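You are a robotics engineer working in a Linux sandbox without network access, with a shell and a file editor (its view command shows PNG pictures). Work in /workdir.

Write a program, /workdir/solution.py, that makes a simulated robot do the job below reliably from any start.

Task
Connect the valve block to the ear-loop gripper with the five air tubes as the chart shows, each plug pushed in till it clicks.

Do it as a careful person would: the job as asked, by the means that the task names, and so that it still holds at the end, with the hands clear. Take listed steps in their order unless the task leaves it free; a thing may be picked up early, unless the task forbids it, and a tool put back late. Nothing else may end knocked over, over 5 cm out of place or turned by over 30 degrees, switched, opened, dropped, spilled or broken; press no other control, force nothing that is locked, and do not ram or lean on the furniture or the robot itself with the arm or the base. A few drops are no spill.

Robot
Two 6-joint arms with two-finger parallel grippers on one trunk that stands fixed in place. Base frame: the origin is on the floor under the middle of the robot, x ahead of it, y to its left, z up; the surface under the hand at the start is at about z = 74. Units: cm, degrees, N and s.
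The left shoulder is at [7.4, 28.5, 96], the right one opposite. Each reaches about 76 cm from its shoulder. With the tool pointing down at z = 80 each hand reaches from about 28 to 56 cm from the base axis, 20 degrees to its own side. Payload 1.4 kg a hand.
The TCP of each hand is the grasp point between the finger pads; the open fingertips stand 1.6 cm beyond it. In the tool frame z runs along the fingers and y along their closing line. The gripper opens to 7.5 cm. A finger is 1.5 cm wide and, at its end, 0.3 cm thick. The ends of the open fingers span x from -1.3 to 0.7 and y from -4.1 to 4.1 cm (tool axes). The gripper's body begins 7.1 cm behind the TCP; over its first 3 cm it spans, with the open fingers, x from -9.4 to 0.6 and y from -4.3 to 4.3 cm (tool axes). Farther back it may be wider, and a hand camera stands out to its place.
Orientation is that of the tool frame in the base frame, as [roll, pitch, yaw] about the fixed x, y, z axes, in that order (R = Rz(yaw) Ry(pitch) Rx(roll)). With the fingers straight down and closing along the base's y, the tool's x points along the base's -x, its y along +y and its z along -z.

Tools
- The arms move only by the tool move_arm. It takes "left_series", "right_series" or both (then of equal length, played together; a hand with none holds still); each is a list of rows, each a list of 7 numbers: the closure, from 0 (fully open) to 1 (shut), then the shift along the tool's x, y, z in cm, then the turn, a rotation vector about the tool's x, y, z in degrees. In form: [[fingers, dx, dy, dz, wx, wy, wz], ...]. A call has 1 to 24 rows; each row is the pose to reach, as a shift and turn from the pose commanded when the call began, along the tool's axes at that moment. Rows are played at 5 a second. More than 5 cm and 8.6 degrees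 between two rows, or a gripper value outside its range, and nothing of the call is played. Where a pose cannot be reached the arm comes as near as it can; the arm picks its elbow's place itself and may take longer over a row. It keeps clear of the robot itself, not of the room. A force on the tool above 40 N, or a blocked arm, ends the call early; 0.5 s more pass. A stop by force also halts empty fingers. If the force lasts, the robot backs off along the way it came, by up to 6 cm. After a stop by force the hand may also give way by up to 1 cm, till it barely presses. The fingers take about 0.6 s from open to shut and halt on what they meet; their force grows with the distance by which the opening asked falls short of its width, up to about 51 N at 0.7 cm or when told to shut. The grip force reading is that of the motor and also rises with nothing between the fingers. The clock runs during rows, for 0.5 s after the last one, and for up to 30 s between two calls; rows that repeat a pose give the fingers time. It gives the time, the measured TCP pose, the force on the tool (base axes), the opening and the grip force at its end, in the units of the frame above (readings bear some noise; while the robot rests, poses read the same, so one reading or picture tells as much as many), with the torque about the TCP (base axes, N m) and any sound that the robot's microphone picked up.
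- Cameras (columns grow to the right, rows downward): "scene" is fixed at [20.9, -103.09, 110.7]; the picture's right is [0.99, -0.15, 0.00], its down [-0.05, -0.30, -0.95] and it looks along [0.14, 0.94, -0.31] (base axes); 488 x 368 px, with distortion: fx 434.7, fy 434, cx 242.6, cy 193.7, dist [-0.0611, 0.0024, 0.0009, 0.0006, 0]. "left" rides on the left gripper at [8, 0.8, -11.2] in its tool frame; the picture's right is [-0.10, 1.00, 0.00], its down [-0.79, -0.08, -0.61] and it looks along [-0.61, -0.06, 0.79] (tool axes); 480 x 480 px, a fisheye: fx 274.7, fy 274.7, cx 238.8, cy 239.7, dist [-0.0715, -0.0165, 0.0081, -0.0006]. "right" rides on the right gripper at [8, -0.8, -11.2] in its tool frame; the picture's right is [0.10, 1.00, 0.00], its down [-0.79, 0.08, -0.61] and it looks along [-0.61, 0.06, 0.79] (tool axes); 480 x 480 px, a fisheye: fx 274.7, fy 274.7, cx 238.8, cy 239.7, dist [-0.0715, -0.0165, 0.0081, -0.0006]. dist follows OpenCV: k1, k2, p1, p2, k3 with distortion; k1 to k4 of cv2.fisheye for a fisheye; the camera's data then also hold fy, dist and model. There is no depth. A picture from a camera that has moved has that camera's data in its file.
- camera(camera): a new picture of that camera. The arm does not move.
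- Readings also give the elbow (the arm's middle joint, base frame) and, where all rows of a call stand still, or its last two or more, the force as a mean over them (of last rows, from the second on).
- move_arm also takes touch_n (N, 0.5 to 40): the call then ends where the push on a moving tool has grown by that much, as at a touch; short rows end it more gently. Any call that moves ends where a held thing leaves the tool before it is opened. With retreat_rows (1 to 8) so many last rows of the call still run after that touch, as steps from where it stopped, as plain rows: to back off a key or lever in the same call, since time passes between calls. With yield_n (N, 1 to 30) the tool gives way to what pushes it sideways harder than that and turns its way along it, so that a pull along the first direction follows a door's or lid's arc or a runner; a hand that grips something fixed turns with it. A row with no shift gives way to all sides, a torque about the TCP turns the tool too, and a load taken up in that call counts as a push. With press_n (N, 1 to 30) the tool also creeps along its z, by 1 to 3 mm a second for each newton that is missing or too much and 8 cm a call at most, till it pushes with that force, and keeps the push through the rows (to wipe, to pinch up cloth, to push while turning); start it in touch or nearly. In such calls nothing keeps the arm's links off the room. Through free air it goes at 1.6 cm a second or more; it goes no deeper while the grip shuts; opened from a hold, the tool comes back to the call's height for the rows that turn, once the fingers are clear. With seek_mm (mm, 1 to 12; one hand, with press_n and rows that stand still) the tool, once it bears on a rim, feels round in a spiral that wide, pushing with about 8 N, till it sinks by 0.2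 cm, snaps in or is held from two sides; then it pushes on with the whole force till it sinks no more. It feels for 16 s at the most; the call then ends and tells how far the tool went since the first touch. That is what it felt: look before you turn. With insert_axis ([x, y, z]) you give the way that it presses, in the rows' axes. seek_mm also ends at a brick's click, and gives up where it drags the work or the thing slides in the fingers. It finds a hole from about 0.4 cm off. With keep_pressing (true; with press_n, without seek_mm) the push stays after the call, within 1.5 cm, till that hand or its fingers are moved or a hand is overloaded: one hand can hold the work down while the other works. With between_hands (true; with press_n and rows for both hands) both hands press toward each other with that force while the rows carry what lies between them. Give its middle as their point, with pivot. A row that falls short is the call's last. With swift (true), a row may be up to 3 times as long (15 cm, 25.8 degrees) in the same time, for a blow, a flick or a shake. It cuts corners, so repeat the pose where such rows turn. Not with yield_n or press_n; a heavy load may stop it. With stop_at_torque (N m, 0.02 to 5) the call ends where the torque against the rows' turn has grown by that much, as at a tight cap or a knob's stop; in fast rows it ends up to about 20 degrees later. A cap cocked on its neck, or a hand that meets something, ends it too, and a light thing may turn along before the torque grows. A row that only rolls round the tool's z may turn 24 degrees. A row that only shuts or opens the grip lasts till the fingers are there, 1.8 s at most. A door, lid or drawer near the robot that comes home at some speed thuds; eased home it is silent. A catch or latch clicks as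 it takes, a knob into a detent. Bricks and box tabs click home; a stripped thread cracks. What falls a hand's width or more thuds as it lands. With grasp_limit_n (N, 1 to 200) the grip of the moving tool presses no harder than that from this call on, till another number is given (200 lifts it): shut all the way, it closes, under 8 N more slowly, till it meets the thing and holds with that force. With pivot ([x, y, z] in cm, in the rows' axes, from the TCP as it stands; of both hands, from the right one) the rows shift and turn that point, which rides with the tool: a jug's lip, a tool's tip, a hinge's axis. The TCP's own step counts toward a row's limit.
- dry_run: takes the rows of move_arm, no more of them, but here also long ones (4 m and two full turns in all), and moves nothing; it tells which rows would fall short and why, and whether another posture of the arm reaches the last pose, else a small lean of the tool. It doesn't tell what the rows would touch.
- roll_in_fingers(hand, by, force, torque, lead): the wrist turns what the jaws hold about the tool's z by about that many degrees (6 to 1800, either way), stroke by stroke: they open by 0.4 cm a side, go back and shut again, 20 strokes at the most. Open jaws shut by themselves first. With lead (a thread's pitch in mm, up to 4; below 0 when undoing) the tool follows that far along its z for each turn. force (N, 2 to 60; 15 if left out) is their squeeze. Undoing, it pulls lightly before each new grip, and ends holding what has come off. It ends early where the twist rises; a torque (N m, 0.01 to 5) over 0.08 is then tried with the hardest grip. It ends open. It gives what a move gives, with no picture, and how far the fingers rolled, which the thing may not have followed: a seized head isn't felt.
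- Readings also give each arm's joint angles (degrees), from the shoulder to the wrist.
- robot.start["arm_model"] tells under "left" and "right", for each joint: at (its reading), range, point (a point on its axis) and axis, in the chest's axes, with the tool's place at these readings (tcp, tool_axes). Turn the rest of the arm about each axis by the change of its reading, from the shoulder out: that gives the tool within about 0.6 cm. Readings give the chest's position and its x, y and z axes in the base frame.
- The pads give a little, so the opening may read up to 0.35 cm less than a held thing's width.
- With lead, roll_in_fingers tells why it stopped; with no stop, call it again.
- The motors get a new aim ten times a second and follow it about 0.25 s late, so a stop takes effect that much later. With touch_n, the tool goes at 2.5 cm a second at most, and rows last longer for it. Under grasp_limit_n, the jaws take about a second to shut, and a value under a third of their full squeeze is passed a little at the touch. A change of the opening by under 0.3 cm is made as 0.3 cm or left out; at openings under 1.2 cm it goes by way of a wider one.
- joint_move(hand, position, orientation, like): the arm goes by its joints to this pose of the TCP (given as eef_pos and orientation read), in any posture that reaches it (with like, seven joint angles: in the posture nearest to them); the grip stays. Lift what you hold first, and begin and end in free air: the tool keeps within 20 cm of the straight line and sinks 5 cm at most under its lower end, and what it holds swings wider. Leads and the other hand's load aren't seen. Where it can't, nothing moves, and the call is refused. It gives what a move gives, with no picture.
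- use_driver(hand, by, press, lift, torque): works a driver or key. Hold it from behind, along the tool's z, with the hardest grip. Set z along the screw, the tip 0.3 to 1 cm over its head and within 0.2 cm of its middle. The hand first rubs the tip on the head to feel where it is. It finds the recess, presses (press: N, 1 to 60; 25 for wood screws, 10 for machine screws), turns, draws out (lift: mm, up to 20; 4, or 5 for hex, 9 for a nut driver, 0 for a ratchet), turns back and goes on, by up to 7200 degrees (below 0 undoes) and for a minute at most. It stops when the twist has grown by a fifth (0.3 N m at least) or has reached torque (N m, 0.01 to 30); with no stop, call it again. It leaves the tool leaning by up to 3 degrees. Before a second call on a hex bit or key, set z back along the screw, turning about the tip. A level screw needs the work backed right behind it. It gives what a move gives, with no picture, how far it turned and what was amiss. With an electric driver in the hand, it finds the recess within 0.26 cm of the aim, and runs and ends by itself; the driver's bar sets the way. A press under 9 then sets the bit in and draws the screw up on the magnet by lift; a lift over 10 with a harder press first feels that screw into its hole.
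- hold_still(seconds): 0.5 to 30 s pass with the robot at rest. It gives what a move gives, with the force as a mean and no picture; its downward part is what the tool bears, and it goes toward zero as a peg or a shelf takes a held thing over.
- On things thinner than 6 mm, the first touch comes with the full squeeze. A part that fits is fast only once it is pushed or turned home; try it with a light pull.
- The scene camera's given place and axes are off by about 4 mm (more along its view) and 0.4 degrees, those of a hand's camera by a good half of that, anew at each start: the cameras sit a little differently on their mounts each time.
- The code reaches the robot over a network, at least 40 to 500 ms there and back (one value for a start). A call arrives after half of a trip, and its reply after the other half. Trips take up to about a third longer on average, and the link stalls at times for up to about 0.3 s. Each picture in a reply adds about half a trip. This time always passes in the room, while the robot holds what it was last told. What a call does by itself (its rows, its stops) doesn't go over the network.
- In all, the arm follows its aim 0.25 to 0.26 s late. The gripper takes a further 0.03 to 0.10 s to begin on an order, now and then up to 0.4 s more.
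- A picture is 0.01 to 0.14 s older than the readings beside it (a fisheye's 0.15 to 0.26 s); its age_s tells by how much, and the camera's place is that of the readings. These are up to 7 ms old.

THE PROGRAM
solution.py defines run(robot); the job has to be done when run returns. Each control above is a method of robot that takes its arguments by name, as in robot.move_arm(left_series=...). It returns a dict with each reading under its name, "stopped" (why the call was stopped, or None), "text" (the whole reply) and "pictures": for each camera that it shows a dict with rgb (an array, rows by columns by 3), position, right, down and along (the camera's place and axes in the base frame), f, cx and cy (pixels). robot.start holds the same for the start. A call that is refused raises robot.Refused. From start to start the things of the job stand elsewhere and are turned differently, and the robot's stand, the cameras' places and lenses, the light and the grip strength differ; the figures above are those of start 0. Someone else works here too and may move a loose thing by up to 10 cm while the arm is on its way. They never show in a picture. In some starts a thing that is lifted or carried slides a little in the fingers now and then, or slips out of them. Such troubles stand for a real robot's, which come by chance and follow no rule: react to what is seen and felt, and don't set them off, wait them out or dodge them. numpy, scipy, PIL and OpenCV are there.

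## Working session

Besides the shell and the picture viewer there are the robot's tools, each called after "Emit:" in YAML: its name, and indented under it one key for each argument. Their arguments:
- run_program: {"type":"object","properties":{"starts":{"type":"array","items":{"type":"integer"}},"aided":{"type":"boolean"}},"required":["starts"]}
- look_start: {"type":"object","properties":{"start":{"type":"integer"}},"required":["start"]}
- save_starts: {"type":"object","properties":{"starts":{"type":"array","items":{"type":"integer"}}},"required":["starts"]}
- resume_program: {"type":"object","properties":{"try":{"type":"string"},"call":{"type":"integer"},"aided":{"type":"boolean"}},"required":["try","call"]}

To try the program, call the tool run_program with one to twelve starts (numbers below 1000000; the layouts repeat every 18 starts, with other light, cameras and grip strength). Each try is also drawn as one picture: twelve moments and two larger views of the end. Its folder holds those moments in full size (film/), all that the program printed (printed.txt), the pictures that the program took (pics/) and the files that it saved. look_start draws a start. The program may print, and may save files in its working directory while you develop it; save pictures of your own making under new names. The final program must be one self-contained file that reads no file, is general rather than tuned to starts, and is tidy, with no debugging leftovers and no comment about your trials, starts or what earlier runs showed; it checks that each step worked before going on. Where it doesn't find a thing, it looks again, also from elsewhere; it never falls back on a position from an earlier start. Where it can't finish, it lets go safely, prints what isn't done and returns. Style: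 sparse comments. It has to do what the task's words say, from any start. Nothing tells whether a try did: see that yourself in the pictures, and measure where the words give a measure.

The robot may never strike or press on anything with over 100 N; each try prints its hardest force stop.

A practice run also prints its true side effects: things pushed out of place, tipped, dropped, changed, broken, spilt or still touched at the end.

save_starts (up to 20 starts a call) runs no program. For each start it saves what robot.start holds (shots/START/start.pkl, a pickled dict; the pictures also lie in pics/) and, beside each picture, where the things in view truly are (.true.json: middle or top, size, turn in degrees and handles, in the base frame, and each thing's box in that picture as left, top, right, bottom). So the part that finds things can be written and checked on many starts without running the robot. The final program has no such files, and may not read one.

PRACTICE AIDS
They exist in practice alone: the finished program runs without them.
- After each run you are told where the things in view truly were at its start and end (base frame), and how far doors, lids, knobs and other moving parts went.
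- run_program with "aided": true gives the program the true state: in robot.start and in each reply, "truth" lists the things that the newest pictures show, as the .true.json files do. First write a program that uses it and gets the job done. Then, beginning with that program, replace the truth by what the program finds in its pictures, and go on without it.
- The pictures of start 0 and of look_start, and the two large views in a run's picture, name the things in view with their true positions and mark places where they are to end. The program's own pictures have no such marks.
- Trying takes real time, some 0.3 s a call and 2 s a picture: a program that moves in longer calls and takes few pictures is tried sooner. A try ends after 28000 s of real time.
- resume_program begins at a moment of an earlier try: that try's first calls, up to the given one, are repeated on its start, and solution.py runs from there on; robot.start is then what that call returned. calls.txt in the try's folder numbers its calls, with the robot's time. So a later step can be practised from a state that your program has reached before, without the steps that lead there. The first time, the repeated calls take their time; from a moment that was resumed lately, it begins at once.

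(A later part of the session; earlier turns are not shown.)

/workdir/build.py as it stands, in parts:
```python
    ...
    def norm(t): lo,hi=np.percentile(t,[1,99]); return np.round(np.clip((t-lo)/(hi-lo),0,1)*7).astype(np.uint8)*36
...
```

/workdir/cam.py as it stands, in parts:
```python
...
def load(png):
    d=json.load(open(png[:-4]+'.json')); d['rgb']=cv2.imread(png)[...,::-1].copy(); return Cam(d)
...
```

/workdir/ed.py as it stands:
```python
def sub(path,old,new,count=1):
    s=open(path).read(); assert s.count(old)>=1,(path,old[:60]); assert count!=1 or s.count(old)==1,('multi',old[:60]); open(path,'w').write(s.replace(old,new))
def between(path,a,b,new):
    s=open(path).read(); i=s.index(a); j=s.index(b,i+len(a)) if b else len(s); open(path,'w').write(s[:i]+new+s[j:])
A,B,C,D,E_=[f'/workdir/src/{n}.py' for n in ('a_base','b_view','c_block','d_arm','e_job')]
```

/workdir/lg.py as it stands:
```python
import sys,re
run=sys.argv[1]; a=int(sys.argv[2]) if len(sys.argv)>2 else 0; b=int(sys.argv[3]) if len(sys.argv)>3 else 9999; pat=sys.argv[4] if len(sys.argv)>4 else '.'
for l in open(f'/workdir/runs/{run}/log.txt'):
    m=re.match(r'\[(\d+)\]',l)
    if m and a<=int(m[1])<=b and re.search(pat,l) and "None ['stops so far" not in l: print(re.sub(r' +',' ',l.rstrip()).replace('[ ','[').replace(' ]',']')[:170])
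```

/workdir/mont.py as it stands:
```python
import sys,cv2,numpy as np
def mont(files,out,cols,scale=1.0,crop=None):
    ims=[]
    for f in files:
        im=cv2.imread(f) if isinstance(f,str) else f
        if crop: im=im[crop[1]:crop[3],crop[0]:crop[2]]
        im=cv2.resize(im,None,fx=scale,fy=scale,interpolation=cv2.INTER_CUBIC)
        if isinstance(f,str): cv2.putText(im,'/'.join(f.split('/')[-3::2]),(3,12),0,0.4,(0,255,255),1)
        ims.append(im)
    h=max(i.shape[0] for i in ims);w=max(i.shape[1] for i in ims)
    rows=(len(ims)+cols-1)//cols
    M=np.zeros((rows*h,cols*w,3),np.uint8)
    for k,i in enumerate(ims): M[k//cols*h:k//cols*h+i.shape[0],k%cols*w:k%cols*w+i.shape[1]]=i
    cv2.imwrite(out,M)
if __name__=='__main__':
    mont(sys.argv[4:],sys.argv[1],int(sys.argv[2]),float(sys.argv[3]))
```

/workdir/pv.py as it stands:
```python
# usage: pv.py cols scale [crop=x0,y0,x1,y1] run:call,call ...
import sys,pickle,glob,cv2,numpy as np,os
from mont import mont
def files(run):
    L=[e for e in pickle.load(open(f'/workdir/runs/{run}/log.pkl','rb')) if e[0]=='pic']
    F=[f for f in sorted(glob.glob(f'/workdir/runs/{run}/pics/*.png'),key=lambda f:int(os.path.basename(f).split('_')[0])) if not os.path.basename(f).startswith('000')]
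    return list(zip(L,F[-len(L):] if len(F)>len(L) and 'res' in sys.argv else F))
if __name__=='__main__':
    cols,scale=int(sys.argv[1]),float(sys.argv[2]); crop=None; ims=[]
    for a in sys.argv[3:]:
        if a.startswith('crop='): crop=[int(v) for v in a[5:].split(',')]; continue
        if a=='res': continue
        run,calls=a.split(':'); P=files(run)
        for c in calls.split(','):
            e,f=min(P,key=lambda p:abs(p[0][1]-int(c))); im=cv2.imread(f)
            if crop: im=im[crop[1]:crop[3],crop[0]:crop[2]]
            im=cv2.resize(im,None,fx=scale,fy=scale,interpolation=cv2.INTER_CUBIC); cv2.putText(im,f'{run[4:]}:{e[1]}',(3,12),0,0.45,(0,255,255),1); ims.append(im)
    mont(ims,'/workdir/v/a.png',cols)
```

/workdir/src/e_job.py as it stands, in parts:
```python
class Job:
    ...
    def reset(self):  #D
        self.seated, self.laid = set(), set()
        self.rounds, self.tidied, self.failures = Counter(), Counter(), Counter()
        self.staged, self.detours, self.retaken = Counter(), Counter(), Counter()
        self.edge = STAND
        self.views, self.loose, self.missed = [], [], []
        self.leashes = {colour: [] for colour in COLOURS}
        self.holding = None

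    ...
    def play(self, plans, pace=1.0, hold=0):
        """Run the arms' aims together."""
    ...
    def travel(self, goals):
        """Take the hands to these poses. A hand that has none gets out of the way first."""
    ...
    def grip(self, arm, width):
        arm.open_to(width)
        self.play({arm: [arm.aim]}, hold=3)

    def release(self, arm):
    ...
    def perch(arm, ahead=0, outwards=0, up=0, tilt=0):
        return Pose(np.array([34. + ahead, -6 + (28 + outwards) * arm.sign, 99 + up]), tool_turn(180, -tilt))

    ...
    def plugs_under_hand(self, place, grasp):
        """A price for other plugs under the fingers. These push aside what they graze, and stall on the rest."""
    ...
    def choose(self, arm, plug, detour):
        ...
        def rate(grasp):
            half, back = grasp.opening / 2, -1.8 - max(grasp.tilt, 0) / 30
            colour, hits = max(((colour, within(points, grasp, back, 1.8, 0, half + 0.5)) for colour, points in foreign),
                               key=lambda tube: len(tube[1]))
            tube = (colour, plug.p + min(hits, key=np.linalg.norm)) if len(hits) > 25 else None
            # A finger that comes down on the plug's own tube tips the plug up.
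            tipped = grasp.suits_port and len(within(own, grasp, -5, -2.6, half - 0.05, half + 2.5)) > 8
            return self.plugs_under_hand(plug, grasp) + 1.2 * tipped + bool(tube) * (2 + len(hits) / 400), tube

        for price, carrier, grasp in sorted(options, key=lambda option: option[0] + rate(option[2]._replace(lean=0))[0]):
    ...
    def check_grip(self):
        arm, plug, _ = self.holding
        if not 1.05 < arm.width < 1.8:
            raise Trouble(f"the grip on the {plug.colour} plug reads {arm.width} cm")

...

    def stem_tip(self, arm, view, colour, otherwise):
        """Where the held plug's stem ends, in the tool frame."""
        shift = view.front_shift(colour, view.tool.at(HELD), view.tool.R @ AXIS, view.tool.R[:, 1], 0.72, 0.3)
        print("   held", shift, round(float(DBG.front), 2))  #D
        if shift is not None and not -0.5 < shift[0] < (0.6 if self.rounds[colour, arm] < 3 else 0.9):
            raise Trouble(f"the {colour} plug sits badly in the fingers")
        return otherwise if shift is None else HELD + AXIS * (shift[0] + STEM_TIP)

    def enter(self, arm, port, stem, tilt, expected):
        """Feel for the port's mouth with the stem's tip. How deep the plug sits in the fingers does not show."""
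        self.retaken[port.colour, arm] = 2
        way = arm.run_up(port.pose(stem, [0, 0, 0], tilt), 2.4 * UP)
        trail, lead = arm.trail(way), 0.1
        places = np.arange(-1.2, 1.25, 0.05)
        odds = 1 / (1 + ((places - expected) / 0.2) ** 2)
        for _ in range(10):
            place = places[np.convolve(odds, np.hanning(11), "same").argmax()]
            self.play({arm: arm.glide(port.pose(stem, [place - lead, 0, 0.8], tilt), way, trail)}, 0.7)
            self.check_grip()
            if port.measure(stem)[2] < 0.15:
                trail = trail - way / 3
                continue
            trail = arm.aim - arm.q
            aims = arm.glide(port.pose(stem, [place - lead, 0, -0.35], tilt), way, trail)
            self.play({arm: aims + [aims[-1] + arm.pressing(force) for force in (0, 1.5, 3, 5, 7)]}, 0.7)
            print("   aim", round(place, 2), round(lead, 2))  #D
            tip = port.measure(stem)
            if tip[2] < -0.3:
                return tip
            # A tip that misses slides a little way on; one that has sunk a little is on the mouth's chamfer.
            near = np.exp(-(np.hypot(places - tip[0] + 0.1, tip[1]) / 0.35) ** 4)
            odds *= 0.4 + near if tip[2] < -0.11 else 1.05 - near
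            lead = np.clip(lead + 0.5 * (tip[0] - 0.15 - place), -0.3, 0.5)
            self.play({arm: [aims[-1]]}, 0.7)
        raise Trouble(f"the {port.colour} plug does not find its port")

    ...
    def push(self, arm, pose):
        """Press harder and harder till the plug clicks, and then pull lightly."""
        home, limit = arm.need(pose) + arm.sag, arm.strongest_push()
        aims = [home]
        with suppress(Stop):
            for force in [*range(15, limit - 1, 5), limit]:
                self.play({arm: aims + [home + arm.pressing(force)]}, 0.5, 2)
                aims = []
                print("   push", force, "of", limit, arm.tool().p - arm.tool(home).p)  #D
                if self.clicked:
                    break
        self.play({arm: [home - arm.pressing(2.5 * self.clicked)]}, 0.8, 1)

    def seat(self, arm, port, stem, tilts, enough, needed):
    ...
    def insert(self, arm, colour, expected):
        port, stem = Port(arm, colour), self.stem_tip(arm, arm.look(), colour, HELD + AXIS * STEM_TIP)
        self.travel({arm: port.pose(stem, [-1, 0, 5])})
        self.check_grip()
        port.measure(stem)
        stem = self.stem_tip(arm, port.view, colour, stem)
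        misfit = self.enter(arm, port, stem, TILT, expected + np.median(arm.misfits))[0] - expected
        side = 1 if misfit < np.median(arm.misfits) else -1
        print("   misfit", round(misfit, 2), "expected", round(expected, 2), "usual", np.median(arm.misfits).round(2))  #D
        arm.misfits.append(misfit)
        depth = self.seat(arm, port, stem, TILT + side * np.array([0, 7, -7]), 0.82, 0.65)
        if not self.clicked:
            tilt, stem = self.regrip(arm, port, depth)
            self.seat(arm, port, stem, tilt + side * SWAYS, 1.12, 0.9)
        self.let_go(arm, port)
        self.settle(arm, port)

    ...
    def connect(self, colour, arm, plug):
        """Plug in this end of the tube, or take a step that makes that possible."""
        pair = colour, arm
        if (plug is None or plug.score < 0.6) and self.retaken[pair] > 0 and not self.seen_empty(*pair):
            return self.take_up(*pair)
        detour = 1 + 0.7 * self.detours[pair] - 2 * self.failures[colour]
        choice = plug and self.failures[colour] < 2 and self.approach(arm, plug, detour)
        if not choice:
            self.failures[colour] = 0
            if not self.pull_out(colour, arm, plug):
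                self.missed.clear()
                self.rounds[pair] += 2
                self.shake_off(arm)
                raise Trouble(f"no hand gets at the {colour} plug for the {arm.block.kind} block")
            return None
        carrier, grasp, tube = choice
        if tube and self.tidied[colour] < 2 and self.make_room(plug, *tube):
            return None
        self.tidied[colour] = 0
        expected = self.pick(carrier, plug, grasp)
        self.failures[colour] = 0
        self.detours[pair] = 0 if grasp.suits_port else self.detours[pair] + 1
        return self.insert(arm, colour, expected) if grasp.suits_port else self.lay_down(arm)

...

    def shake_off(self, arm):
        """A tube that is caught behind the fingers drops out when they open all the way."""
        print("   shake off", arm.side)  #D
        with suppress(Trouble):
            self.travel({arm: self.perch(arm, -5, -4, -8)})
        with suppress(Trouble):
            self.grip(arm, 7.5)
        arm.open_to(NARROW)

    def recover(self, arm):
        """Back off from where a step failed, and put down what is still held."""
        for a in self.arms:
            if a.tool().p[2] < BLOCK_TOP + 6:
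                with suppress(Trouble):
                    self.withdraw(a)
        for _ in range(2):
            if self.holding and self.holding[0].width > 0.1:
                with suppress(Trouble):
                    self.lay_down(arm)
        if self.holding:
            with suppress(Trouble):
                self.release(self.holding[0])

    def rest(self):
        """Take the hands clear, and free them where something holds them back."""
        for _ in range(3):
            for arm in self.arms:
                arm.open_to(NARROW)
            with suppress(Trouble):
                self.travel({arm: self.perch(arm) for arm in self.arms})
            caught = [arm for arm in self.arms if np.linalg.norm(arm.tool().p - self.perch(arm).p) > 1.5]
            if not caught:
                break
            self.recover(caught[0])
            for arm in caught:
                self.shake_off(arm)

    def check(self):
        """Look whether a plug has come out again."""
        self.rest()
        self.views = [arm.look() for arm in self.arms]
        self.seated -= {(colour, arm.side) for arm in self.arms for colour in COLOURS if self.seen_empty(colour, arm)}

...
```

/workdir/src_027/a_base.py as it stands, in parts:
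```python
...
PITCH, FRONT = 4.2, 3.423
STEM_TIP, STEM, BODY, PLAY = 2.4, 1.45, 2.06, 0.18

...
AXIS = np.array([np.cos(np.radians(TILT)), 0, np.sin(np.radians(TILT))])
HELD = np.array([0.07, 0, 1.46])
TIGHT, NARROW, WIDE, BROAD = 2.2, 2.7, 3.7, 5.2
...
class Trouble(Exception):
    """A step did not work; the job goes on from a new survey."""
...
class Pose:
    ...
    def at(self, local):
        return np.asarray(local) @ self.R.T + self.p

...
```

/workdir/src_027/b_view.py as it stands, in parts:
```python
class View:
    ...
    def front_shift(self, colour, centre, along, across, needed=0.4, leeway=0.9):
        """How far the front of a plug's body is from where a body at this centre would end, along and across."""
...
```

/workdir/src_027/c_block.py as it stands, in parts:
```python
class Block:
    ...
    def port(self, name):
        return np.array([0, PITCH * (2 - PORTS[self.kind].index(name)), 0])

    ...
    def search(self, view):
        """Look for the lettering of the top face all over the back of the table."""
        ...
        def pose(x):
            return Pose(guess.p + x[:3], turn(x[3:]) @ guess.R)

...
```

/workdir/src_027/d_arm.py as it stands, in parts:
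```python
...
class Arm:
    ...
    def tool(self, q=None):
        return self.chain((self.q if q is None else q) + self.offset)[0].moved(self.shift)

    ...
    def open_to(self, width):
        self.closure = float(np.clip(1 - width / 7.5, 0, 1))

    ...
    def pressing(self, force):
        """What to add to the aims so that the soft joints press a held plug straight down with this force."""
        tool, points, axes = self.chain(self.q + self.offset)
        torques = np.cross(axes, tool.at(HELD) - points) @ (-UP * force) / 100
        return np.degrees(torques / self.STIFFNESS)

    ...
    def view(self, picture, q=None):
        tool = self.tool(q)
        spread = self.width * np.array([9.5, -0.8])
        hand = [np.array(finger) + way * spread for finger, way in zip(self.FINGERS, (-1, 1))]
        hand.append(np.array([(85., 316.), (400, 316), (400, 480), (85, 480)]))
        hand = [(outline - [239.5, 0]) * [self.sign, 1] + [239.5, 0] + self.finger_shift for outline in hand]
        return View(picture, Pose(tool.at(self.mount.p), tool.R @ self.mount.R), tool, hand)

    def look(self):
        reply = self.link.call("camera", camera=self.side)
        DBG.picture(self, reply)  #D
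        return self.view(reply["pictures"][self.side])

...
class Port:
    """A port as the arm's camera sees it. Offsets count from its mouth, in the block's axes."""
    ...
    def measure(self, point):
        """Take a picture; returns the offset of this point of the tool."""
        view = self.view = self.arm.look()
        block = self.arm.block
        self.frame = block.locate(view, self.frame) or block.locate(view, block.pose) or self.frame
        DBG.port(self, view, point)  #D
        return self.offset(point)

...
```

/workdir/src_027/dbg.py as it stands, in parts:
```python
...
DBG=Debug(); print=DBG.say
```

View /workdir/v/a.png

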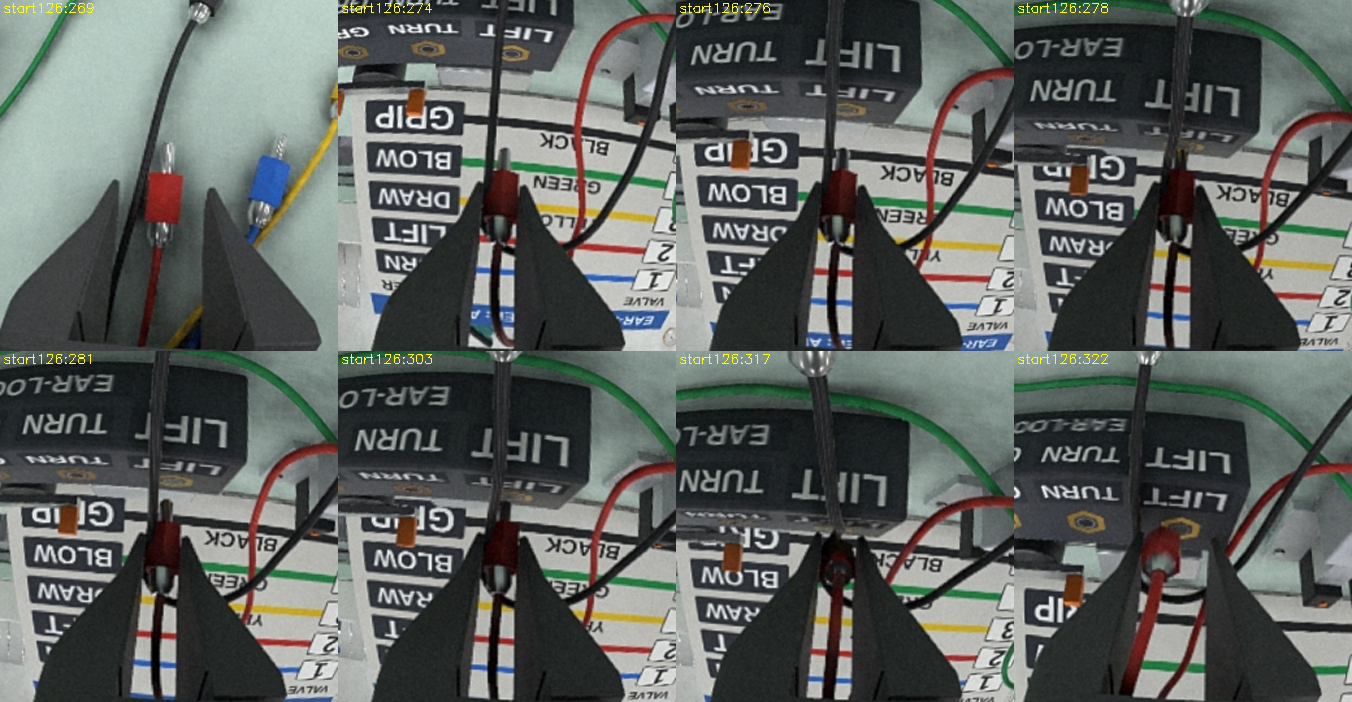

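```bash
cd /workdir && python3 - <<'EOF'
from ed import *
sub(E_,'''            return self.plugs_under_hand(plug, grasp) + 1.2 * tipped + bool(tube) * (2 + len(hits) / 400), tube
''','''            pinched = bool(tube) * (2 + 3 * grasp.suits_port + len(hits) / 400)
            return self.plugs_under_hand(plug, grasp) + 1.2 * tipped + pinched, tube
''')
between(E_,'    def stem_tip(self','    def enter','''    def stem_tip(self, arm, view, colour):
        """Where the held plug's stem ends, in the tool frame; None where the plug does not show in the fingers."""
        shift = view.front_shift(colour, view.tool.at(HELD), view.tool.R @ AXIS, view.tool.R[:, 1], 0.72, 0.3)
        print("   held", shift, round(float(DBG.front), 2))  #D
        if shift is None:
            return None
        if not -0.5 < shift[0] < (0.6 if self.rounds[colour, arm] < 3 else 0.9):
            raise Trouble(f"the {colour} plug sits badly in the fingers")
        return HELD + AXIS * (shift[0] + STEM_TIP)

''')
between(E_,'        port, stem = Port(arm, colour), self.stem_tip','        misfit = self.enter','''        port, stem = Port(arm, colour), self.stem_tip(arm, arm.look(), colour)
        if stem is None:
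            raise Trouble(f"the {colour} plug does not show in the fingers")
        self.travel({arm: port.pose(stem, [-1, 0, 5])})
        self.check_grip()
        port.measure(stem)
        if (again := self.stem_tip(arm, port.view, colour)) is not None:
            stem = again
''')
sub(E_,'''            print("   aim", round(place, 2), round(lead, 2))  #D
''','''            print("   aim", round(place, 2), round(lead, 2))  #D
            self.check_grip()
''')
between(E_,'    def shake_off(self','    def recover','')
between(E_,'    def rest(self):','    def check(self)','''    def rest(self):
        """Take the hands clear. A tube that is caught behind the fingers drops out when they open all the way."""
        for _ in range(3):
            for arm in self.busy:
                with suppress(Trouble):
                    self.travel({arm: self.perch(arm, -5, -4, -8)})
                self.grip(arm, 7.5)
            for arm in self.arms:
                arm.open_to(NARROW)
            with suppress(Trouble):
                self.travel({arm: self.perch(arm) for arm in self.arms})
            self.busy = [arm for arm in self.arms if np.linalg.norm(arm.tool().p - self.perch(arm).p) > 1.5]
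            if not self.busy:
                break
            print("   held back", [a.side for a in self.busy])  #D
            self.recover(self.busy[0])

''')
sub(E_,'''                self.shake_off(arm)
''','')
sub(E_,'''        arm.open_to(width)
        self.play({arm: [arm.aim]}, hold=3)
''','''        if width == 0:
            self.busy = [arm]
        arm.open_to(width)
        self.play({arm: [arm.aim]}, hold=3)
''')
sub(E_,'self.views, self.loose, self.missed = [], [], []','self.views, self.loose, self.missed, self.busy = [], [], [], []')
EOF
python3 lg.py 027_start136 190 300 '==|Trying|heard|!!|choose|width|rises|regrip|pull|seat|lay|drag' | cut -c1-170 | tail -22; python3 lg.py 027_start133 255 290 '==|Trying|heard|!!|tip|rises|regrip|pull|seat|miss' | cut -c1-130|head -12; python3 - <<'EOF'
import pickle
for e in pickle.load(open('/workdir/runs/027_start133/log.pkl','rb')):
    if e[0]=='move' and 253<=e[1]<=258: print(e[1],[l for l in e[2].splitlines() if l.startswith(('right_eef','right_ori','right_contact','right_joint'))])
EOF
```

```text
[210] lay [25.5 -22.87 75.6] True
[217] == blue right at [24.62 -23.96] 228.0 t=335.1 real=863
[217] choose right (0.0, 35.0, 0.0, 3.7) 0.0 (0.0, None) [0.0, 0.0, 0.0, 0.0, 0.0, 0.0, 0.0, 0.0, 0.0]
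[219] choose right (0.0, 35.0, 0.0, 3.7) 0.0 (0.0, None) [0.0, 0.0, 0.0, 0.0, 0.0, 0.0, 0.0, 0.0, 0.0]
[224] width 1.41 [0.26 -0.11 -0.09] (0, 35.0, 0) 3.7
[242] seat 35.0
[246] regrip 60 0.8786984044655777
[253] seat 60
[258] !! None ['heard: snap']
[262] rises {'blue': 0.2} ['[49.6, -17.3, 78.7] 178.0 2']
[264] rises {'blue': 0.2} ['[49.6, -17.3, 78.7] 178.0 2']
[266] rises {'blue': 0.2} ['[49.6, -17.3, 78.7] 178.0 2']
[267] regrip 60 1.249999999999995
[275] pull 0 [0.03 0.11 0.63]
[276] !! None ['heard: pop']
[276] pull 4 [1.55 0.56 4.94]
[284] seat 60
[285] !! None ['heard: snap']
[290] rises {'blue': 0.12} ['[49.5, -17.3, 78.7] -180.0 1']
[293] == black right at [32.94 -33.13] 300.0 t=444.3 real=1325
[293] choose right (0.0, 35.0, 0.0, 3.7) 0.0 (0.0, None) [0.0, 0.0, 0.0, 0.0, 0.0, 0.0, 0.0, 0.0, 0.0]
[295] choose right (0.0, 35.0, 0.0, 3.7) 0.0 (0.0, None) [0.0, 0.0, 0.0, 0.0, 0.0, 0.0, 0.0, 0.0, 0.0]
[255] tip [0.05 -0.01 -1.13] held [-0.34 0.] 0.61 w 1.24 m 8 true [49.4, -22.3, 79.0] 120.0 2
[255] regrip 60 1.1282577443289104
[257] !! stopped in row 3 (right hand): the force on the tool passed its limit at 40 N (the readings are from after the stop); the
[257] Trying again: a move was stopped: stopped in row 3 (right hand): the force on the tool passed its limit at 40 N (the reading
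[258] pull 0 [-0.37 -0.07 2.8]
[274] == blue right at None None t=376.7 real=1098
[277] rises {'blue': 0.24} ['[49.5, -22.4, 79.0] 120.0 2']
[279] rises {'blue': 0.24} ['[49.5, -22.4, 79.0] 120.0 2']
[281] rises {'blue': 0.24} ['[49.5, -22.4, 79.0] 120.0 2']
[282] tip [-6.47 -3.93 9.59] held None 0.03 w 2.65 m 16 true [49.5, -22.4, 79.0] 120.0 2
[282] regrip 60 1.2100000000000029
[285] tip [0.1 -0.16 2.58] held [1.29 0.1] 0.83 w 2.65 m 16 true [49.5, -22.4, 79.0] 120.0 2
253 ['right_eef_pos: [47.75, -22.14, 80.27]', 'right_orientation: [-175.9, 64.3, -174.2]', 'right_contact_force: [-3.3, -0.8, 6.7]', 'right_joint angles: [15.1, 30.5, 0.0, 145.6, -59.8, 102.4, 4.1]']
254 ['right_eef_pos: [47.79, -22.18, 80.26]', 'right_orientation: [-175.8, 63.5, -174.1]', 'right_contact_force: [-5.5, -0.9, 5.9]', 'right_joint angles: [15.0, 30.0, 0.0, 145.1, -58.0, 102.3, 4.1]']
256 ['right_eef_pos: [47.62, -22.17, 79.98]', 'right_orientation: [-175.7, 62.7, -173.9]', 'right_contact_force: [-3.9, -0.5, 4.4]', 'right_joint angles: [15.0, 30.1, 0.0, 145.0, -57.2, 102.2, 4.1]']
257 ['right_eef_pos: [48.21, -22.08, 80.32]', 'right_orientation: [-175.1, 60.7, -173.4]', 'right_contact_force: [-0.5, 0.1, -0.3]', 'right_joint angles: [14.9, 28.5, 0.0, 142.3, -50.9, 102.1, 4.1]']
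258 ['right_eef_pos: [47.82, -22.15, 83.14]', 'right_orientation: [-175.0, 59.8, -173.2]', 'right_contact_force: [2.8, 1.8, -3.9]', 'right_joint angles: [14.8, 20.6, 0.0, 142.2, -42.1, 101.9, 4.1]']
```

```bash
cd /workdir && python3 - <<'EOF'
import glob,re,numpy as np,collections
H=collections.defaultdict(list)
for d in sorted(glob.glob('runs/02[2-7]_start*')):
    for l in open(d+'/log.txt'):
        m=re.search(r"rises \{'(\w+)': ([-\d.]+)\} \['\[([-\d.]+), ([-\d.]+), ([-\d.]+)\] [-\d.]+ (\d+)",l)
        if m and float(m[5])>78: H[m[5]].append(float(m[2]))
for k in sorted(H): print(k,sorted(collections.Counter(H[k]).items()))
EOF
python3 pv.py 4 1.6 crop=130,40,350,240 027_start138:519,524,526,560 && echo ok
```

```text
78.7 [(-0.08, 2), (-0.04, 69), (0.0, 134), (0.04, 92), (0.08, 30), (0.12, 15), (0.16, 10), (0.2, 6), (1.2, 1)]
78.8 [(0.0, 2), (0.08, 7), (0.12, 4)]
78.9 [(0.12, 2), (0.2, 3), (0.24, 6), (0.32, 6)]
79.0 [(0.24, 3), (0.28, 3), (0.32, 3), (0.36, 3), (0.4, 1), (0.44, 2)]
79.1 [(0.32, 2), (0.36, 1), (0.44, 3)]
ok
```

View /workdir/v/a.png

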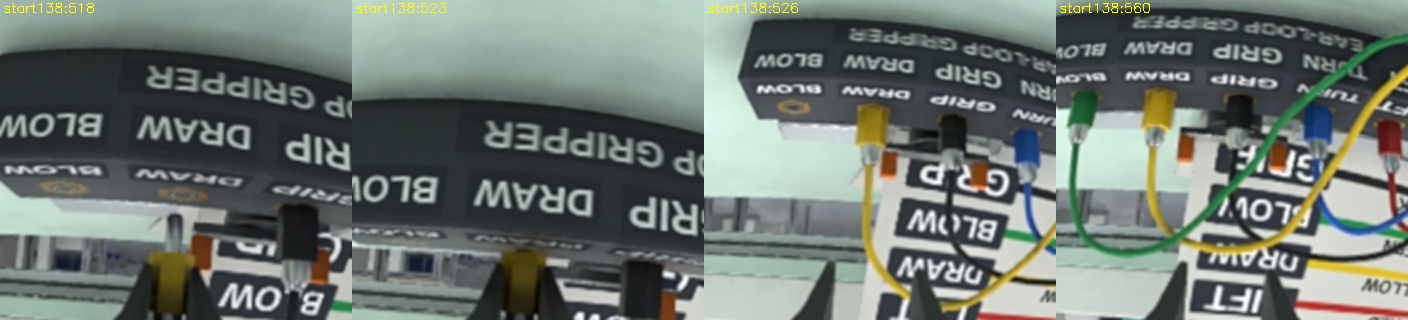

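```bash
cd /workdir && python3 - <<'EOF'
import glob,re
for d in sorted(glob.glob('runs/0[12]*_start*')):
    if int(d[5:8])<17: continue
    try: L=open(d+'/log.txt').read().splitlines()
    except: continue
    c=0; last=None; late=False
    for i,l in enumerate(L):
        if '] ==' in l: c=0; late=False
        if 'heard' in l:
            c+=l.count('snap')-l.count('pop')
            if 'snap' in l: late=not (i+1<len(L) and ' push ' in L[i+1])
        m=re.search(r"rises \{'(\w+)': ([-\d.]+)\} \['\[([-\d.]+), ([-\d.]+), ([-\d.]+)\] [-\d.]+ (\d+)",l)
        if m and c>0 and (float(m[5])>78.85 or float(m[2])>0.17 or late) and last!=(m[1],m[4]): print(d[5:],l.split()[0],m[1],m[2],m[5],'tilt',m[6],'late' if late else ''); last=(m[1],m[4])
EOF
```

```text
019_start12 [371] red 0.24 78.8 tilt 2 
022_start112 [221] yellow 0.2 78.7 tilt 1 
022_start112 [368] red 0.44 79.0 tilt 1 
022_start115 [105] yellow 0.0 78.7 tilt 1 late
022_start115 [191] red 0.24 78.9 tilt 2 
023_start108 [629] black 0.32 79.0 tilt 0 
023_start115 [211] red 0.36 79.0 tilt 1 
023_start117 [293] red 0.12 78.9 tilt 1 
027_start129 [190] red 0.04 78.7 tilt 0 late
027_start136 [262] blue 0.2 78.7 tilt 2 late
027_start138 [526] yellow 0.12 78.9 tilt 0 late
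027_start139 [553] black 0.04 78.7 tilt 2 late
```

```bash
cd /workdir && python3 - <<'EOF'
from ed import *
sub(A,'2.4, 1.45, 2.06, 0.18','2.4, 1.45, 2.06, 0.22')
sub(E_,'''        self.play({arm: [home - arm.pressing(2.5 * self.clicked)]}, 0.8, 1)
''','''        clicked = self.clicked
        self.play({arm: [home - arm.pressing(2.5 * clicked)]}, 0.8, 1)
        if self.clicked and not clicked:
            self.push(arm, pose)
''')
EOF
python3 res.py 027_start139 175 && python3 lg.py 027_start139 400 540 '==|Trying|choose|drag|rake|lay|miss|width|glide' | cut -c1-140 | head -60
```

```text
97745 6434
state of call 175
[400] glide 1.5 [0. -0.05] 0.93 err [0.16 0.06] gap 0.12 true [25.9, -32.0, 74.8] 152.0 90
[402] glide -0.35 [0. 0.] 0.97 err [-0.03 0.03] gap 0.1 true [25.9, -32.0, 74.8] 152.0 90
[411] == blue right at [31.72 -22.81] 268.0 t=590.4 real=1639
[411] choose right (0.0, 35.0, 0.0, 3.7) 0.0 (0.0, None) [0.0, 0.0, 0.0, 0.0, 0.0, 0.0, 0.0, 0.0, 0.0]
[413] choose right (0.0, 35.0, 0.0, 3.7) 0.0 (0.0, None) [0.0, 0.0, 0.0, 0.0, 0.0, 0.0, 0.0, 0.0, 0.0]
[415] glide 1.5 [-0.13 -0.06] 0.91 err [-0.53 0.23] gap -0.09 true [31.6, -23.4, 74.8] 176.0 90
[417] glide -0.35 [0.02 0.09] 0.93 err [0.02 -0.01] gap 0.18 true [31.7, -23.4, 74.8] 176.0 90
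[418] width 1.29 [-0.1 -0.05 -0.1] (0, 35.0, 0) 3.7
[435] == black right at [38.98 -17.93] 226.0 t=625.2 real=1760
[435] choose right (0.0, 0.0, 0.0, 2.7) 1.06 (0.0, None) [0.0, 0.0, 0.0, 0.0, 0.0, 0.0, 0.0, 0.0, 0.0]
[437] choose right (0.0, 0.0, 0.0, 2.7) 1.06 (0.0, None) [0.0, 2.2, 0.0, 0.0, 2.1, 0.0, 2.1, 2.2, 0.0]
[439] glide 1.5 [0.25 -0.1] 0.72 err [0.08 -0.24] gap -0.01 true [38.7, -18.5, 74.8] 136.0 90
[441] glide -0.35 [0.26 0.11] 0.63 err [0.25 0.13] gap 0.17 true [38.7, -18.5, 74.8] 136.0 90
[442] width 1.38 [0.08 0.27 -0.18] (0, 0, 0) 2.7
[443] lay [34.5 -24.63 75.6] True
[450] == black right at [38.59 -18.83] 226.0 t=646.0 real=1817
[450] == stage yellow right [20.88 -29.98] 234.0
[450] choose right (0.0, 35.0, 0.0, 3.7) 0.0 (0.0, None) [0.0, 2.1, 0.0, 0.0, 2.2, 0.0, 0.0, 2.1, 0.0]
[452] choose right (0.0, 35.0, 0.0, 3.7) 0.0 (0.0, None) [0.0, 0.0, 0.0, 0.0, 0.0, 0.0, 0.0, 0.0, 0.0]
[454] glide 1.5 [-0.18 -0.08] 0.92 err [-0.7 0.17] gap 0.13 true [20.4, -30.2, 74.8] 144.0 90
[456] glide -0.35 [0.04 0.05] 0.93 err [0.08 -0.03] gap 0.12 true [20.4, -30.2, 74.8] 144.0 90
[457] width 1.27 [-0.12 0.04 -0.23] (0, 35.0, 0) 3.7
[458] lay [31.5 -28.11 75.86] True
[465] == black right at [38.6 -18.83] 224.0 t=667.2 real=1859
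[465] choose right (0.0, 0.0, 0.0, 2.7) 1.76 (0.0, None) [0.0, 0.0, 0.0, 0.0, 0.0, 0.0, 0.0, 0.0, 0.0]
[467] choose right (0.0, 0.0, 0.0, 2.7) 1.76 (0.0, None) [0.0, 2.1, 0.0, 0.0, 2.1, 0.0, 0.0, 2.1, 0.0]
[469] glide 1.5 [0.36 -0.16] 0.81 err [-0.05 -0.13] gap -0.17 true [38.2, -19.2, 74.7] 135.0 90
[471] glide -0.35 [0.11 -0.86] 0.72 err [0.23 -0.96] gap 0.19 true [38.2, -19.2, 74.7] 135.0 90
[473] glide -0.35 [0.18 0.9] 0.57 err [0.27 0.77] gap 0.16 true [38.1, -19.1, 74.7] 135.0 90
[475] glide -0.35 [-0.03 -0.9] 0.65 err [0.07 -1.03] gap 0.2 true [38.1, -19.1, 74.7] 134.0 90
[477] glide -0.35 [0.08 0.9] 0.62 err [0.18 0.83] gap 0.15 true [38.0, -19.1, 74.7] 134.0 90
[479] glide -0.35 [-0.03 -0.9] 0.63 err [0.04 -1.02] gap 0.19 true [38.0, -19.1, 74.7] 134.0 90
[481] glide -0.35 [0.08 0.9] 0.63 err [0.21 0.84] gap 0.17 true [38.0, -19.1, 74.7] 134.0 90
[482] Trying again: the fingers do not get round the black plug
[487] == black right at [38.37 -18.59] 224.0 t=695.1 real=1891
[487] choose right (0.0, 0.0, 0.0, 2.7) -0.24 (0.0, None) [0.0, 0.0, 0.0, 0.0, 0.0, 0.0, 0.0, 0.0, 0.0]
[489] choose right (0.0, 0.0, 0.0, 2.7) -0.24 (0.0, None) [0.0, 2.1, 0.0, 0.0, 2.1, 0.0, 0.0, 2.1, 0.0]
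[491] glide 1.5 [0.3 -0.22] 0.73 err [-0.06 -0.24] gap -0.17 true [38.0, -19.1, 74.7] 134.0 90
[493] glide -0.35 [0.19 -0.84] 0.71 err [0.24 -0.95] gap 0.17 true [38.0, -19.1, 74.7] 134.0 90
[495] glide -0.35 [0.15 0.9] 0.65 err [0.25 0.76] gap 0.18 true [37.9, -19.0, 74.7] 134.0 90
[497] glide -0.35 [0.15 -0.9] 0.62 err [0.11 -0.95] gap 0.17 true [37.9, -19.0, 74.7] 133.0 90
[499] glide -0.35 [0.12 0.9] 0.63 err [0.16 0.86] gap 0.16 true [37.8, -18.9, 74.7] 133.0 90
[501] glide -0.35 [0.03 -0.9] 0.58 err [0.07 -1.] gap 0.17 true [37.8, -18.9, 74.7] 133.0 90
[503] glide -0.35 [0.2 0.9] 0.57 err [0.18 0.87] gap 0.18 true [37.8, -18.9, 74.7] 133.0 90
[504] Trying again: the fingers do not get round the black plug
[509] == black right at [38.23 -18.4] 224.0 t=722.6 real=1924
[509] drag black [33.79 -5.44] 95 [-5. 0.] right (0, 35.0, 0)
[513] glide 1.5 [0. -0.1] 0.32 err [1.06 -0.09] gap -0.04 true [37.8, -18.9, 74.7] 133.0 90
[515] glide -0.35 [0. 0.15] 0.3 err [-0.27 0.29] gap 0.35 true [37.9, -19.0, 74.8] 133.0 90
[524] == black right at [38.23 -17.96] 246.0 t=744.1 real=1974
[524] choose right (17.0, 35.0, 0.0, 3.7) 0.42 (0.0, None) [0.0, 0.0, 0.0, 0.0, 0.0, 0.0, 0.0, 0.0, 0.0]
[526] choose right (17.0, 35.0, 0.0, 3.7) 0.42 (0.0, None) [0.0, 2.1, 0.0, 0.0, 0.0, 0.0, 0.0, 2.1, 0.0]
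[528] glide 1.5 [-0.3 0.] 0.93 err [-0.69 -0.11] gap -0.15 true [38.2, -18.4, 74.8] 158.0 90
[530] glide -0.3 [-0.45 0.1] 0.97 err [-0.44 -0.08] gap 0.36 true [38.4, -18.1, 74.8] 161.0 90
[532] glide -0.3 [-0.3 -0.05] 0.96 err [-0.39 -0.18] gap 0.36 true [38.5, -17.8, 74.8] 161.0 90
[534] glide -0.3 [-0.33 0.] 0.95 err [-0.38 -0.13] gap 0.34 true [38.6, -17.5, 74.8] 160.0 91
[536] glide -0.3 [-0.25 0.] 0.96 err [-0.42 -0.09] gap 0.34 true [38.7, -17.3, 74.8] 160.0 92
[538] glide -0.3 [-0.11 0.] 0.97 err [-0.21 -0.08] gap 0.41 true [38.8, -17.1, 74.8] 161.0 91
[539] width 1.27 [0.01 -0.31 0.06] (17, 35.0, 0) 3.7
```

Emit:
resume_program:
  try: "027_start139"
  call: 175
  aided: true

```text
start 139: the program ran to its end; ended at 647 s after 275 calls; force stops 0; side effects: none; picture: runs/028_start139/film.png
truly, at the start (base frame, cm): blue air tube middle [25.0, 6.5, 74.3]; blue plug middle [22.5, 35.1, 74.7], turned 4.0 degrees; blue plug middle [32.4, -20.6, 74.7], turned 33.0 degrees; red air tube middle [37.4, 3.7, 74.3]; red plug middle [38.1, 32.5, 74.7], turned -1.0 degrees; red plug middle [36.7, -25.1, 74.7], turned -1.0 degrees; yellow air tube middle [26.4, -5.2, 74.3]; yellow plug middle [25.7, 23.5, 74.7], turned 1.0 degrees; yellow plug middle [27.0, -34.0, 74.7], turned 2.0 degrees; green air tube middle [41.0, -6.2, 74.3]; green plug middle [39.3, 22.6, 74.7], turned 3.0 degrees; green plug middle [42.7, -34.9, 74.7], turned 3.0 degrees; black air tube middle [32.5, -4.2, 74.3]; black plug middle [30.3, 24.6, 74.7], turned 4.0 degrees; black plug middle [34.8, -32.9, 74.7], turned 3.0 degrees
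truly, at the end (base frame, cm): blue air tube middle [43.6, 5.0, 82.6]; blue plug middle [49.5, 18.9, 78.7], turned 29.0 degrees; blue plug middle [49.5, -12.3, 78.7], turned 63.0 degrees; red air tube middle [45.6, 0.2, 79.5]; red plug middle [49.5, 14.7, 78.7], turned 25.0 degrees; red plug middle [49.5, -8.1, 78.9], turned -179.0 degrees; yellow air tube middle [44.8, -4.7, 81.0]; yellow plug middle [49.5, 10.5, 78.7], turned 30.0 degrees; yellow plug middle [49.5, -20.7, 78.7], turned 118.0 degrees; green air tube middle [46.9, -9.6, 81.6]; green plug middle [49.5, 6.3, 78.7], turned 29.0 degrees; green plug middle [49.5, -24.9, 78.7], turned 118.0 degrees; black air tube middle [45.9, -9.5, 80.6]; black plug middle [49.5, 2.1, 78.7], turned 28.0 degrees; black plug middle [49.5, -16.5, 78.7], turned 143.0 degrees
[256] Trying again: the blue plug does not show in the fingers
[450] SUM seated 10 t=646.9 real=1354
```

```bash
cd /workdir && python3 lg.py 028_start139 175 300 '==|Trying|choose|drag|rake|lay|miss|width|held \[|held N|rises|heard|push|back' | grep -v ' tip ' | cut -c1-150 | head -50; python3 lg.py 028_start139 430 460 'rises' | cut -c1-110; python3 pv.py 4 1.5 crop=120,110,360,330 027_start139:469,471,473,475 && cp v/a.png v/b.png && python3 pv.py 4 0.8 res 028_start139:251,253,256,262 && python3 -c "
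import cv2,numpy as np
a=cv2.imread('v/a.png');b=cv2.imread('v/b.png');w=max(a.shape[1],b.shape[1]);cv2.imwrite('v/a.png',np.vstack([np.pad(x,((0,0),(0,w-x.shape[1]),(0,0))) for x in (b,a)]))" && echo ok
```

```text
[178] == red right at [36.31 -25.23] 272.0 t=244.6 real=430
[178] choose right (-9.0, 35.0, 0.0, 2.7) 0.38 (0.0, None) [0.4, 2.0, 0.4, 2.0, 2.0, 2.0, 0.4, 2.0, 0.0]
[180] choose right (-9.0, 35.0, 0.0, 3.7) 0.23 (0.0, None) [0.4, 2.0, 0.4, 2.0, 2.0, 0.4, 0.0, 0.4, 0.0]
[185] width 1.27 [-0.2 -0.1 -0.15] (-9, 35.0, 0) 3.7
[187] held [-0.12 0.04] 0.93
[189] held [-0.12 -0.03] 0.85
[194] !! None ['heard: snap']
[194] push 15 of 22 [-0.48 -0.17 -0.41]
[199] rises {'red': nan} ['[49.5, -8.1, 78.9] -179.0 1']
[201] rises {'red': nan} ['[49.5, -8.1, 78.9] -179.0 1']
[203] rises {'red': 0.16} ['[49.5, -8.1, 78.9] -179.0 1']
[208] == blue right at [33.08 -22.71] 270.0 t=285.8 real=581
[208] choose right (0.0, 18.0, 0.0, 2.7) 1.04 (2.1175, ('yellow', array([31.48, -22.01, 74.35]))) [5.2, 5.4, 5.1, 5.2, 5.4, 5.1, 5.3, 5.4, 5.1]
[210] choose right (0.0, 0.0, 0.0, 2.7) 1.06 (2.12, ('black', array([31.87, -22.1 , 74.35]))) [5.2, 5.4, 5.2, 5.2, 5.3, 5.2, 5.3, 5.3, 5.2]
[210] drag blue [33.47 -15.19] 84 [5.47 -0.58] right (0, 18, 0)
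[228] == blue right at [37.54 -23.68] 266.0 t=317.8 real=638
[228] choose right (45.0, 0.0, 0.0, 3.8) 1.81 (0.0, None) [5.1, 5.2, 5.1, 5.2, 5.2, 5.1, 5.1, 5.2, 5.1]
[230] choose right (0.0, 0.0, 0.0, 2.2) 1.16 (0.0, None) [5.2, 5.3, 5.1, 5.2, 5.3, 5.1, 5.2, 5.3, 5.1]
[232] choose right (0.0, 0.0, 0.0, 2.2) 1.16 (0.0, None) [5.2, 5.3, 5.1, 5.2, 5.3, 5.1, 5.2, 5.3, 5.1]
[237] width 1.45 [-0.03 0.09 -0.21] (0, 0, 0) 2.2
[238] lay [27. -18.63 75.6] True
[247] == blue right at [26.84 -18.81] 260.0 t=345.4 real=696
[247] choose right (0.0, 35.0, 0.0, 3.7) 0.0 (0.0, None) [0.0, 0.0, 0.0, 0.0, 0.0, 0.0, 0.0, 0.0, 0.0]
[249] choose right (0.0, 35.0, 0.0, 2.7) 0.15 (0.0, None) [5.1, 5.1, 0.0, 5.1, 5.1, 5.1, 5.1, 5.1, 5.1]
[254] width 1.27 [0.21 -0.17 -0.08] (0, 35.0, 0) 2.7
[256] held None 0.72
[256] Trying again: the blue plug does not show in the fingers
[258] lay [37.5 -22.11 75.86] True
[267] == blue right at [36.31 -22.89] 274.0 t=371.8 real=769
[267] choose right (0.0, 18.0, 0.0, 2.7) -0.96 (2.1425, ('black', array([35.06, -22.17, 74.35]))) [5.2, 5.2, 5.1, 5.2, 5.2, 5.1, 5.2, 5.2, 5.1]
[269] choose right (0.0, 0.0, 0.0, 2.7) -0.94 (2.105, ('black', array([35.04, -21.96, 74.35]))) [5.2, 5.3, 5.1, 5.2, 5.3, 5.1, 5.2, 5.3, 5.1]
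[269] drag black [32.93 -25.2] 56 [-3.97 2.65] right (15, 18, 0)
[289] == blue right at [35.61 -23.04] 274.0 t=406.0 real=817
[289] choose right (0.0, 18.0, 0.0, 2.7) -0.96 (0.0, None) [0.0, 0.0, 0.0, 0.0, 0.0, 0.0, 0.0, 0.0, 0.0]
[291] choose right (0.0, 18.0, 0.0, 2.7) -0.96 (0.0, None) [0.0, 0.0, 0.0, 0.0, 0.0, 0.0, 0.0, 0.0, 0.0]
[296] width 1.29 [-0.01 -0.06 -0.28] (0, 18, 0) 2.7
[297] lay [39. -22.96 75.83] True
[439] rises {'green': 0.12} ['[49.5, -24.9, 78.7] 118.0 1']
[442] rises {'red': 0.04, 'blue': 0.0, 'green': 0.0, 'yellow': 0.08, 'black': 0.04} ['[49.5, 14.7, 78.7] 25.0 
[445] rises {'green': 0.04, 'yellow': 0.0, 'black': 0.0, 'red': 0.16, 'blue': 0.04} ['[49.5, -24.9, 78.7] 118.
ok
```

```bash
cd /workdir; cp -r src src_028; wc -l src/*.py; cat build.py
```

```text
  174 src/a_base.py
  183 src/b_view.py
  111 src/c_block.py
  270 src/d_arm.py
   43 src/dbg.py
  845 src/e_job.py
 1626 total
import sys,pickle,base64,textwrap,numpy as np,cv2
M=pickle.load(open('/workdir/blk2.pkl','rb')); L='# The blocks\' lettering (top labels, front labels, title) as small grey PNG pictures.\nLETTERING = {\n'
for k in ('valve','gripper'):
    P,T=M[k][:2]
    def norm(t): lo,hi=np.percentile(t,[1,99]); return np.round(np.clip((t-lo)/(hi-lo),0,1)*7).astype(np.uint8)*36
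    rows=[np.hstack([norm(t) for t in ts]) for ts in (T[1:15:3],T[2:15:3],T[15:])]
    w=max(r.shape[1] for r in rows); S=np.vstack([np.pad(r,((0,0),(0,w-r.shape[1])),mode='edge') for r in rows])
    import io; from PIL import Image
    im=Image.fromarray(S//36,'P'); im.putpalette([v*36 for v in range(8) for _ in range(3)]); f=io.BytesIO(); im.save(f,'PNG',optimize=True,bits=4)
    b=base64.b64encode(f.getvalue()).decode()
    L+=f'    "{k}":\n'+'\n'.join(f'        "{l}"' for l in textwrap.wrap(b,108))+',\n'
L+='}\n'
parts=[open(f'/workdir/src/{n}.py').read() for n in ('a_base','b_view','c_block','d_arm','e_job')]
final='final' in sys.argv
src='\n\n'.join(parts[:1]+([] if final else [open('/workdir/src/dbg.py').read()])+parts[1:]+[L])
if final: src=''.join(l for l in src.splitlines(True) if not l.rstrip().endswith('#D'))
for a in sys.argv[1:]:
    if a.endswith('.py'): src+='\n\n'+open(a).read()
open('/workdir/solution.py','w').write(src); print(len(src),len(L))
```

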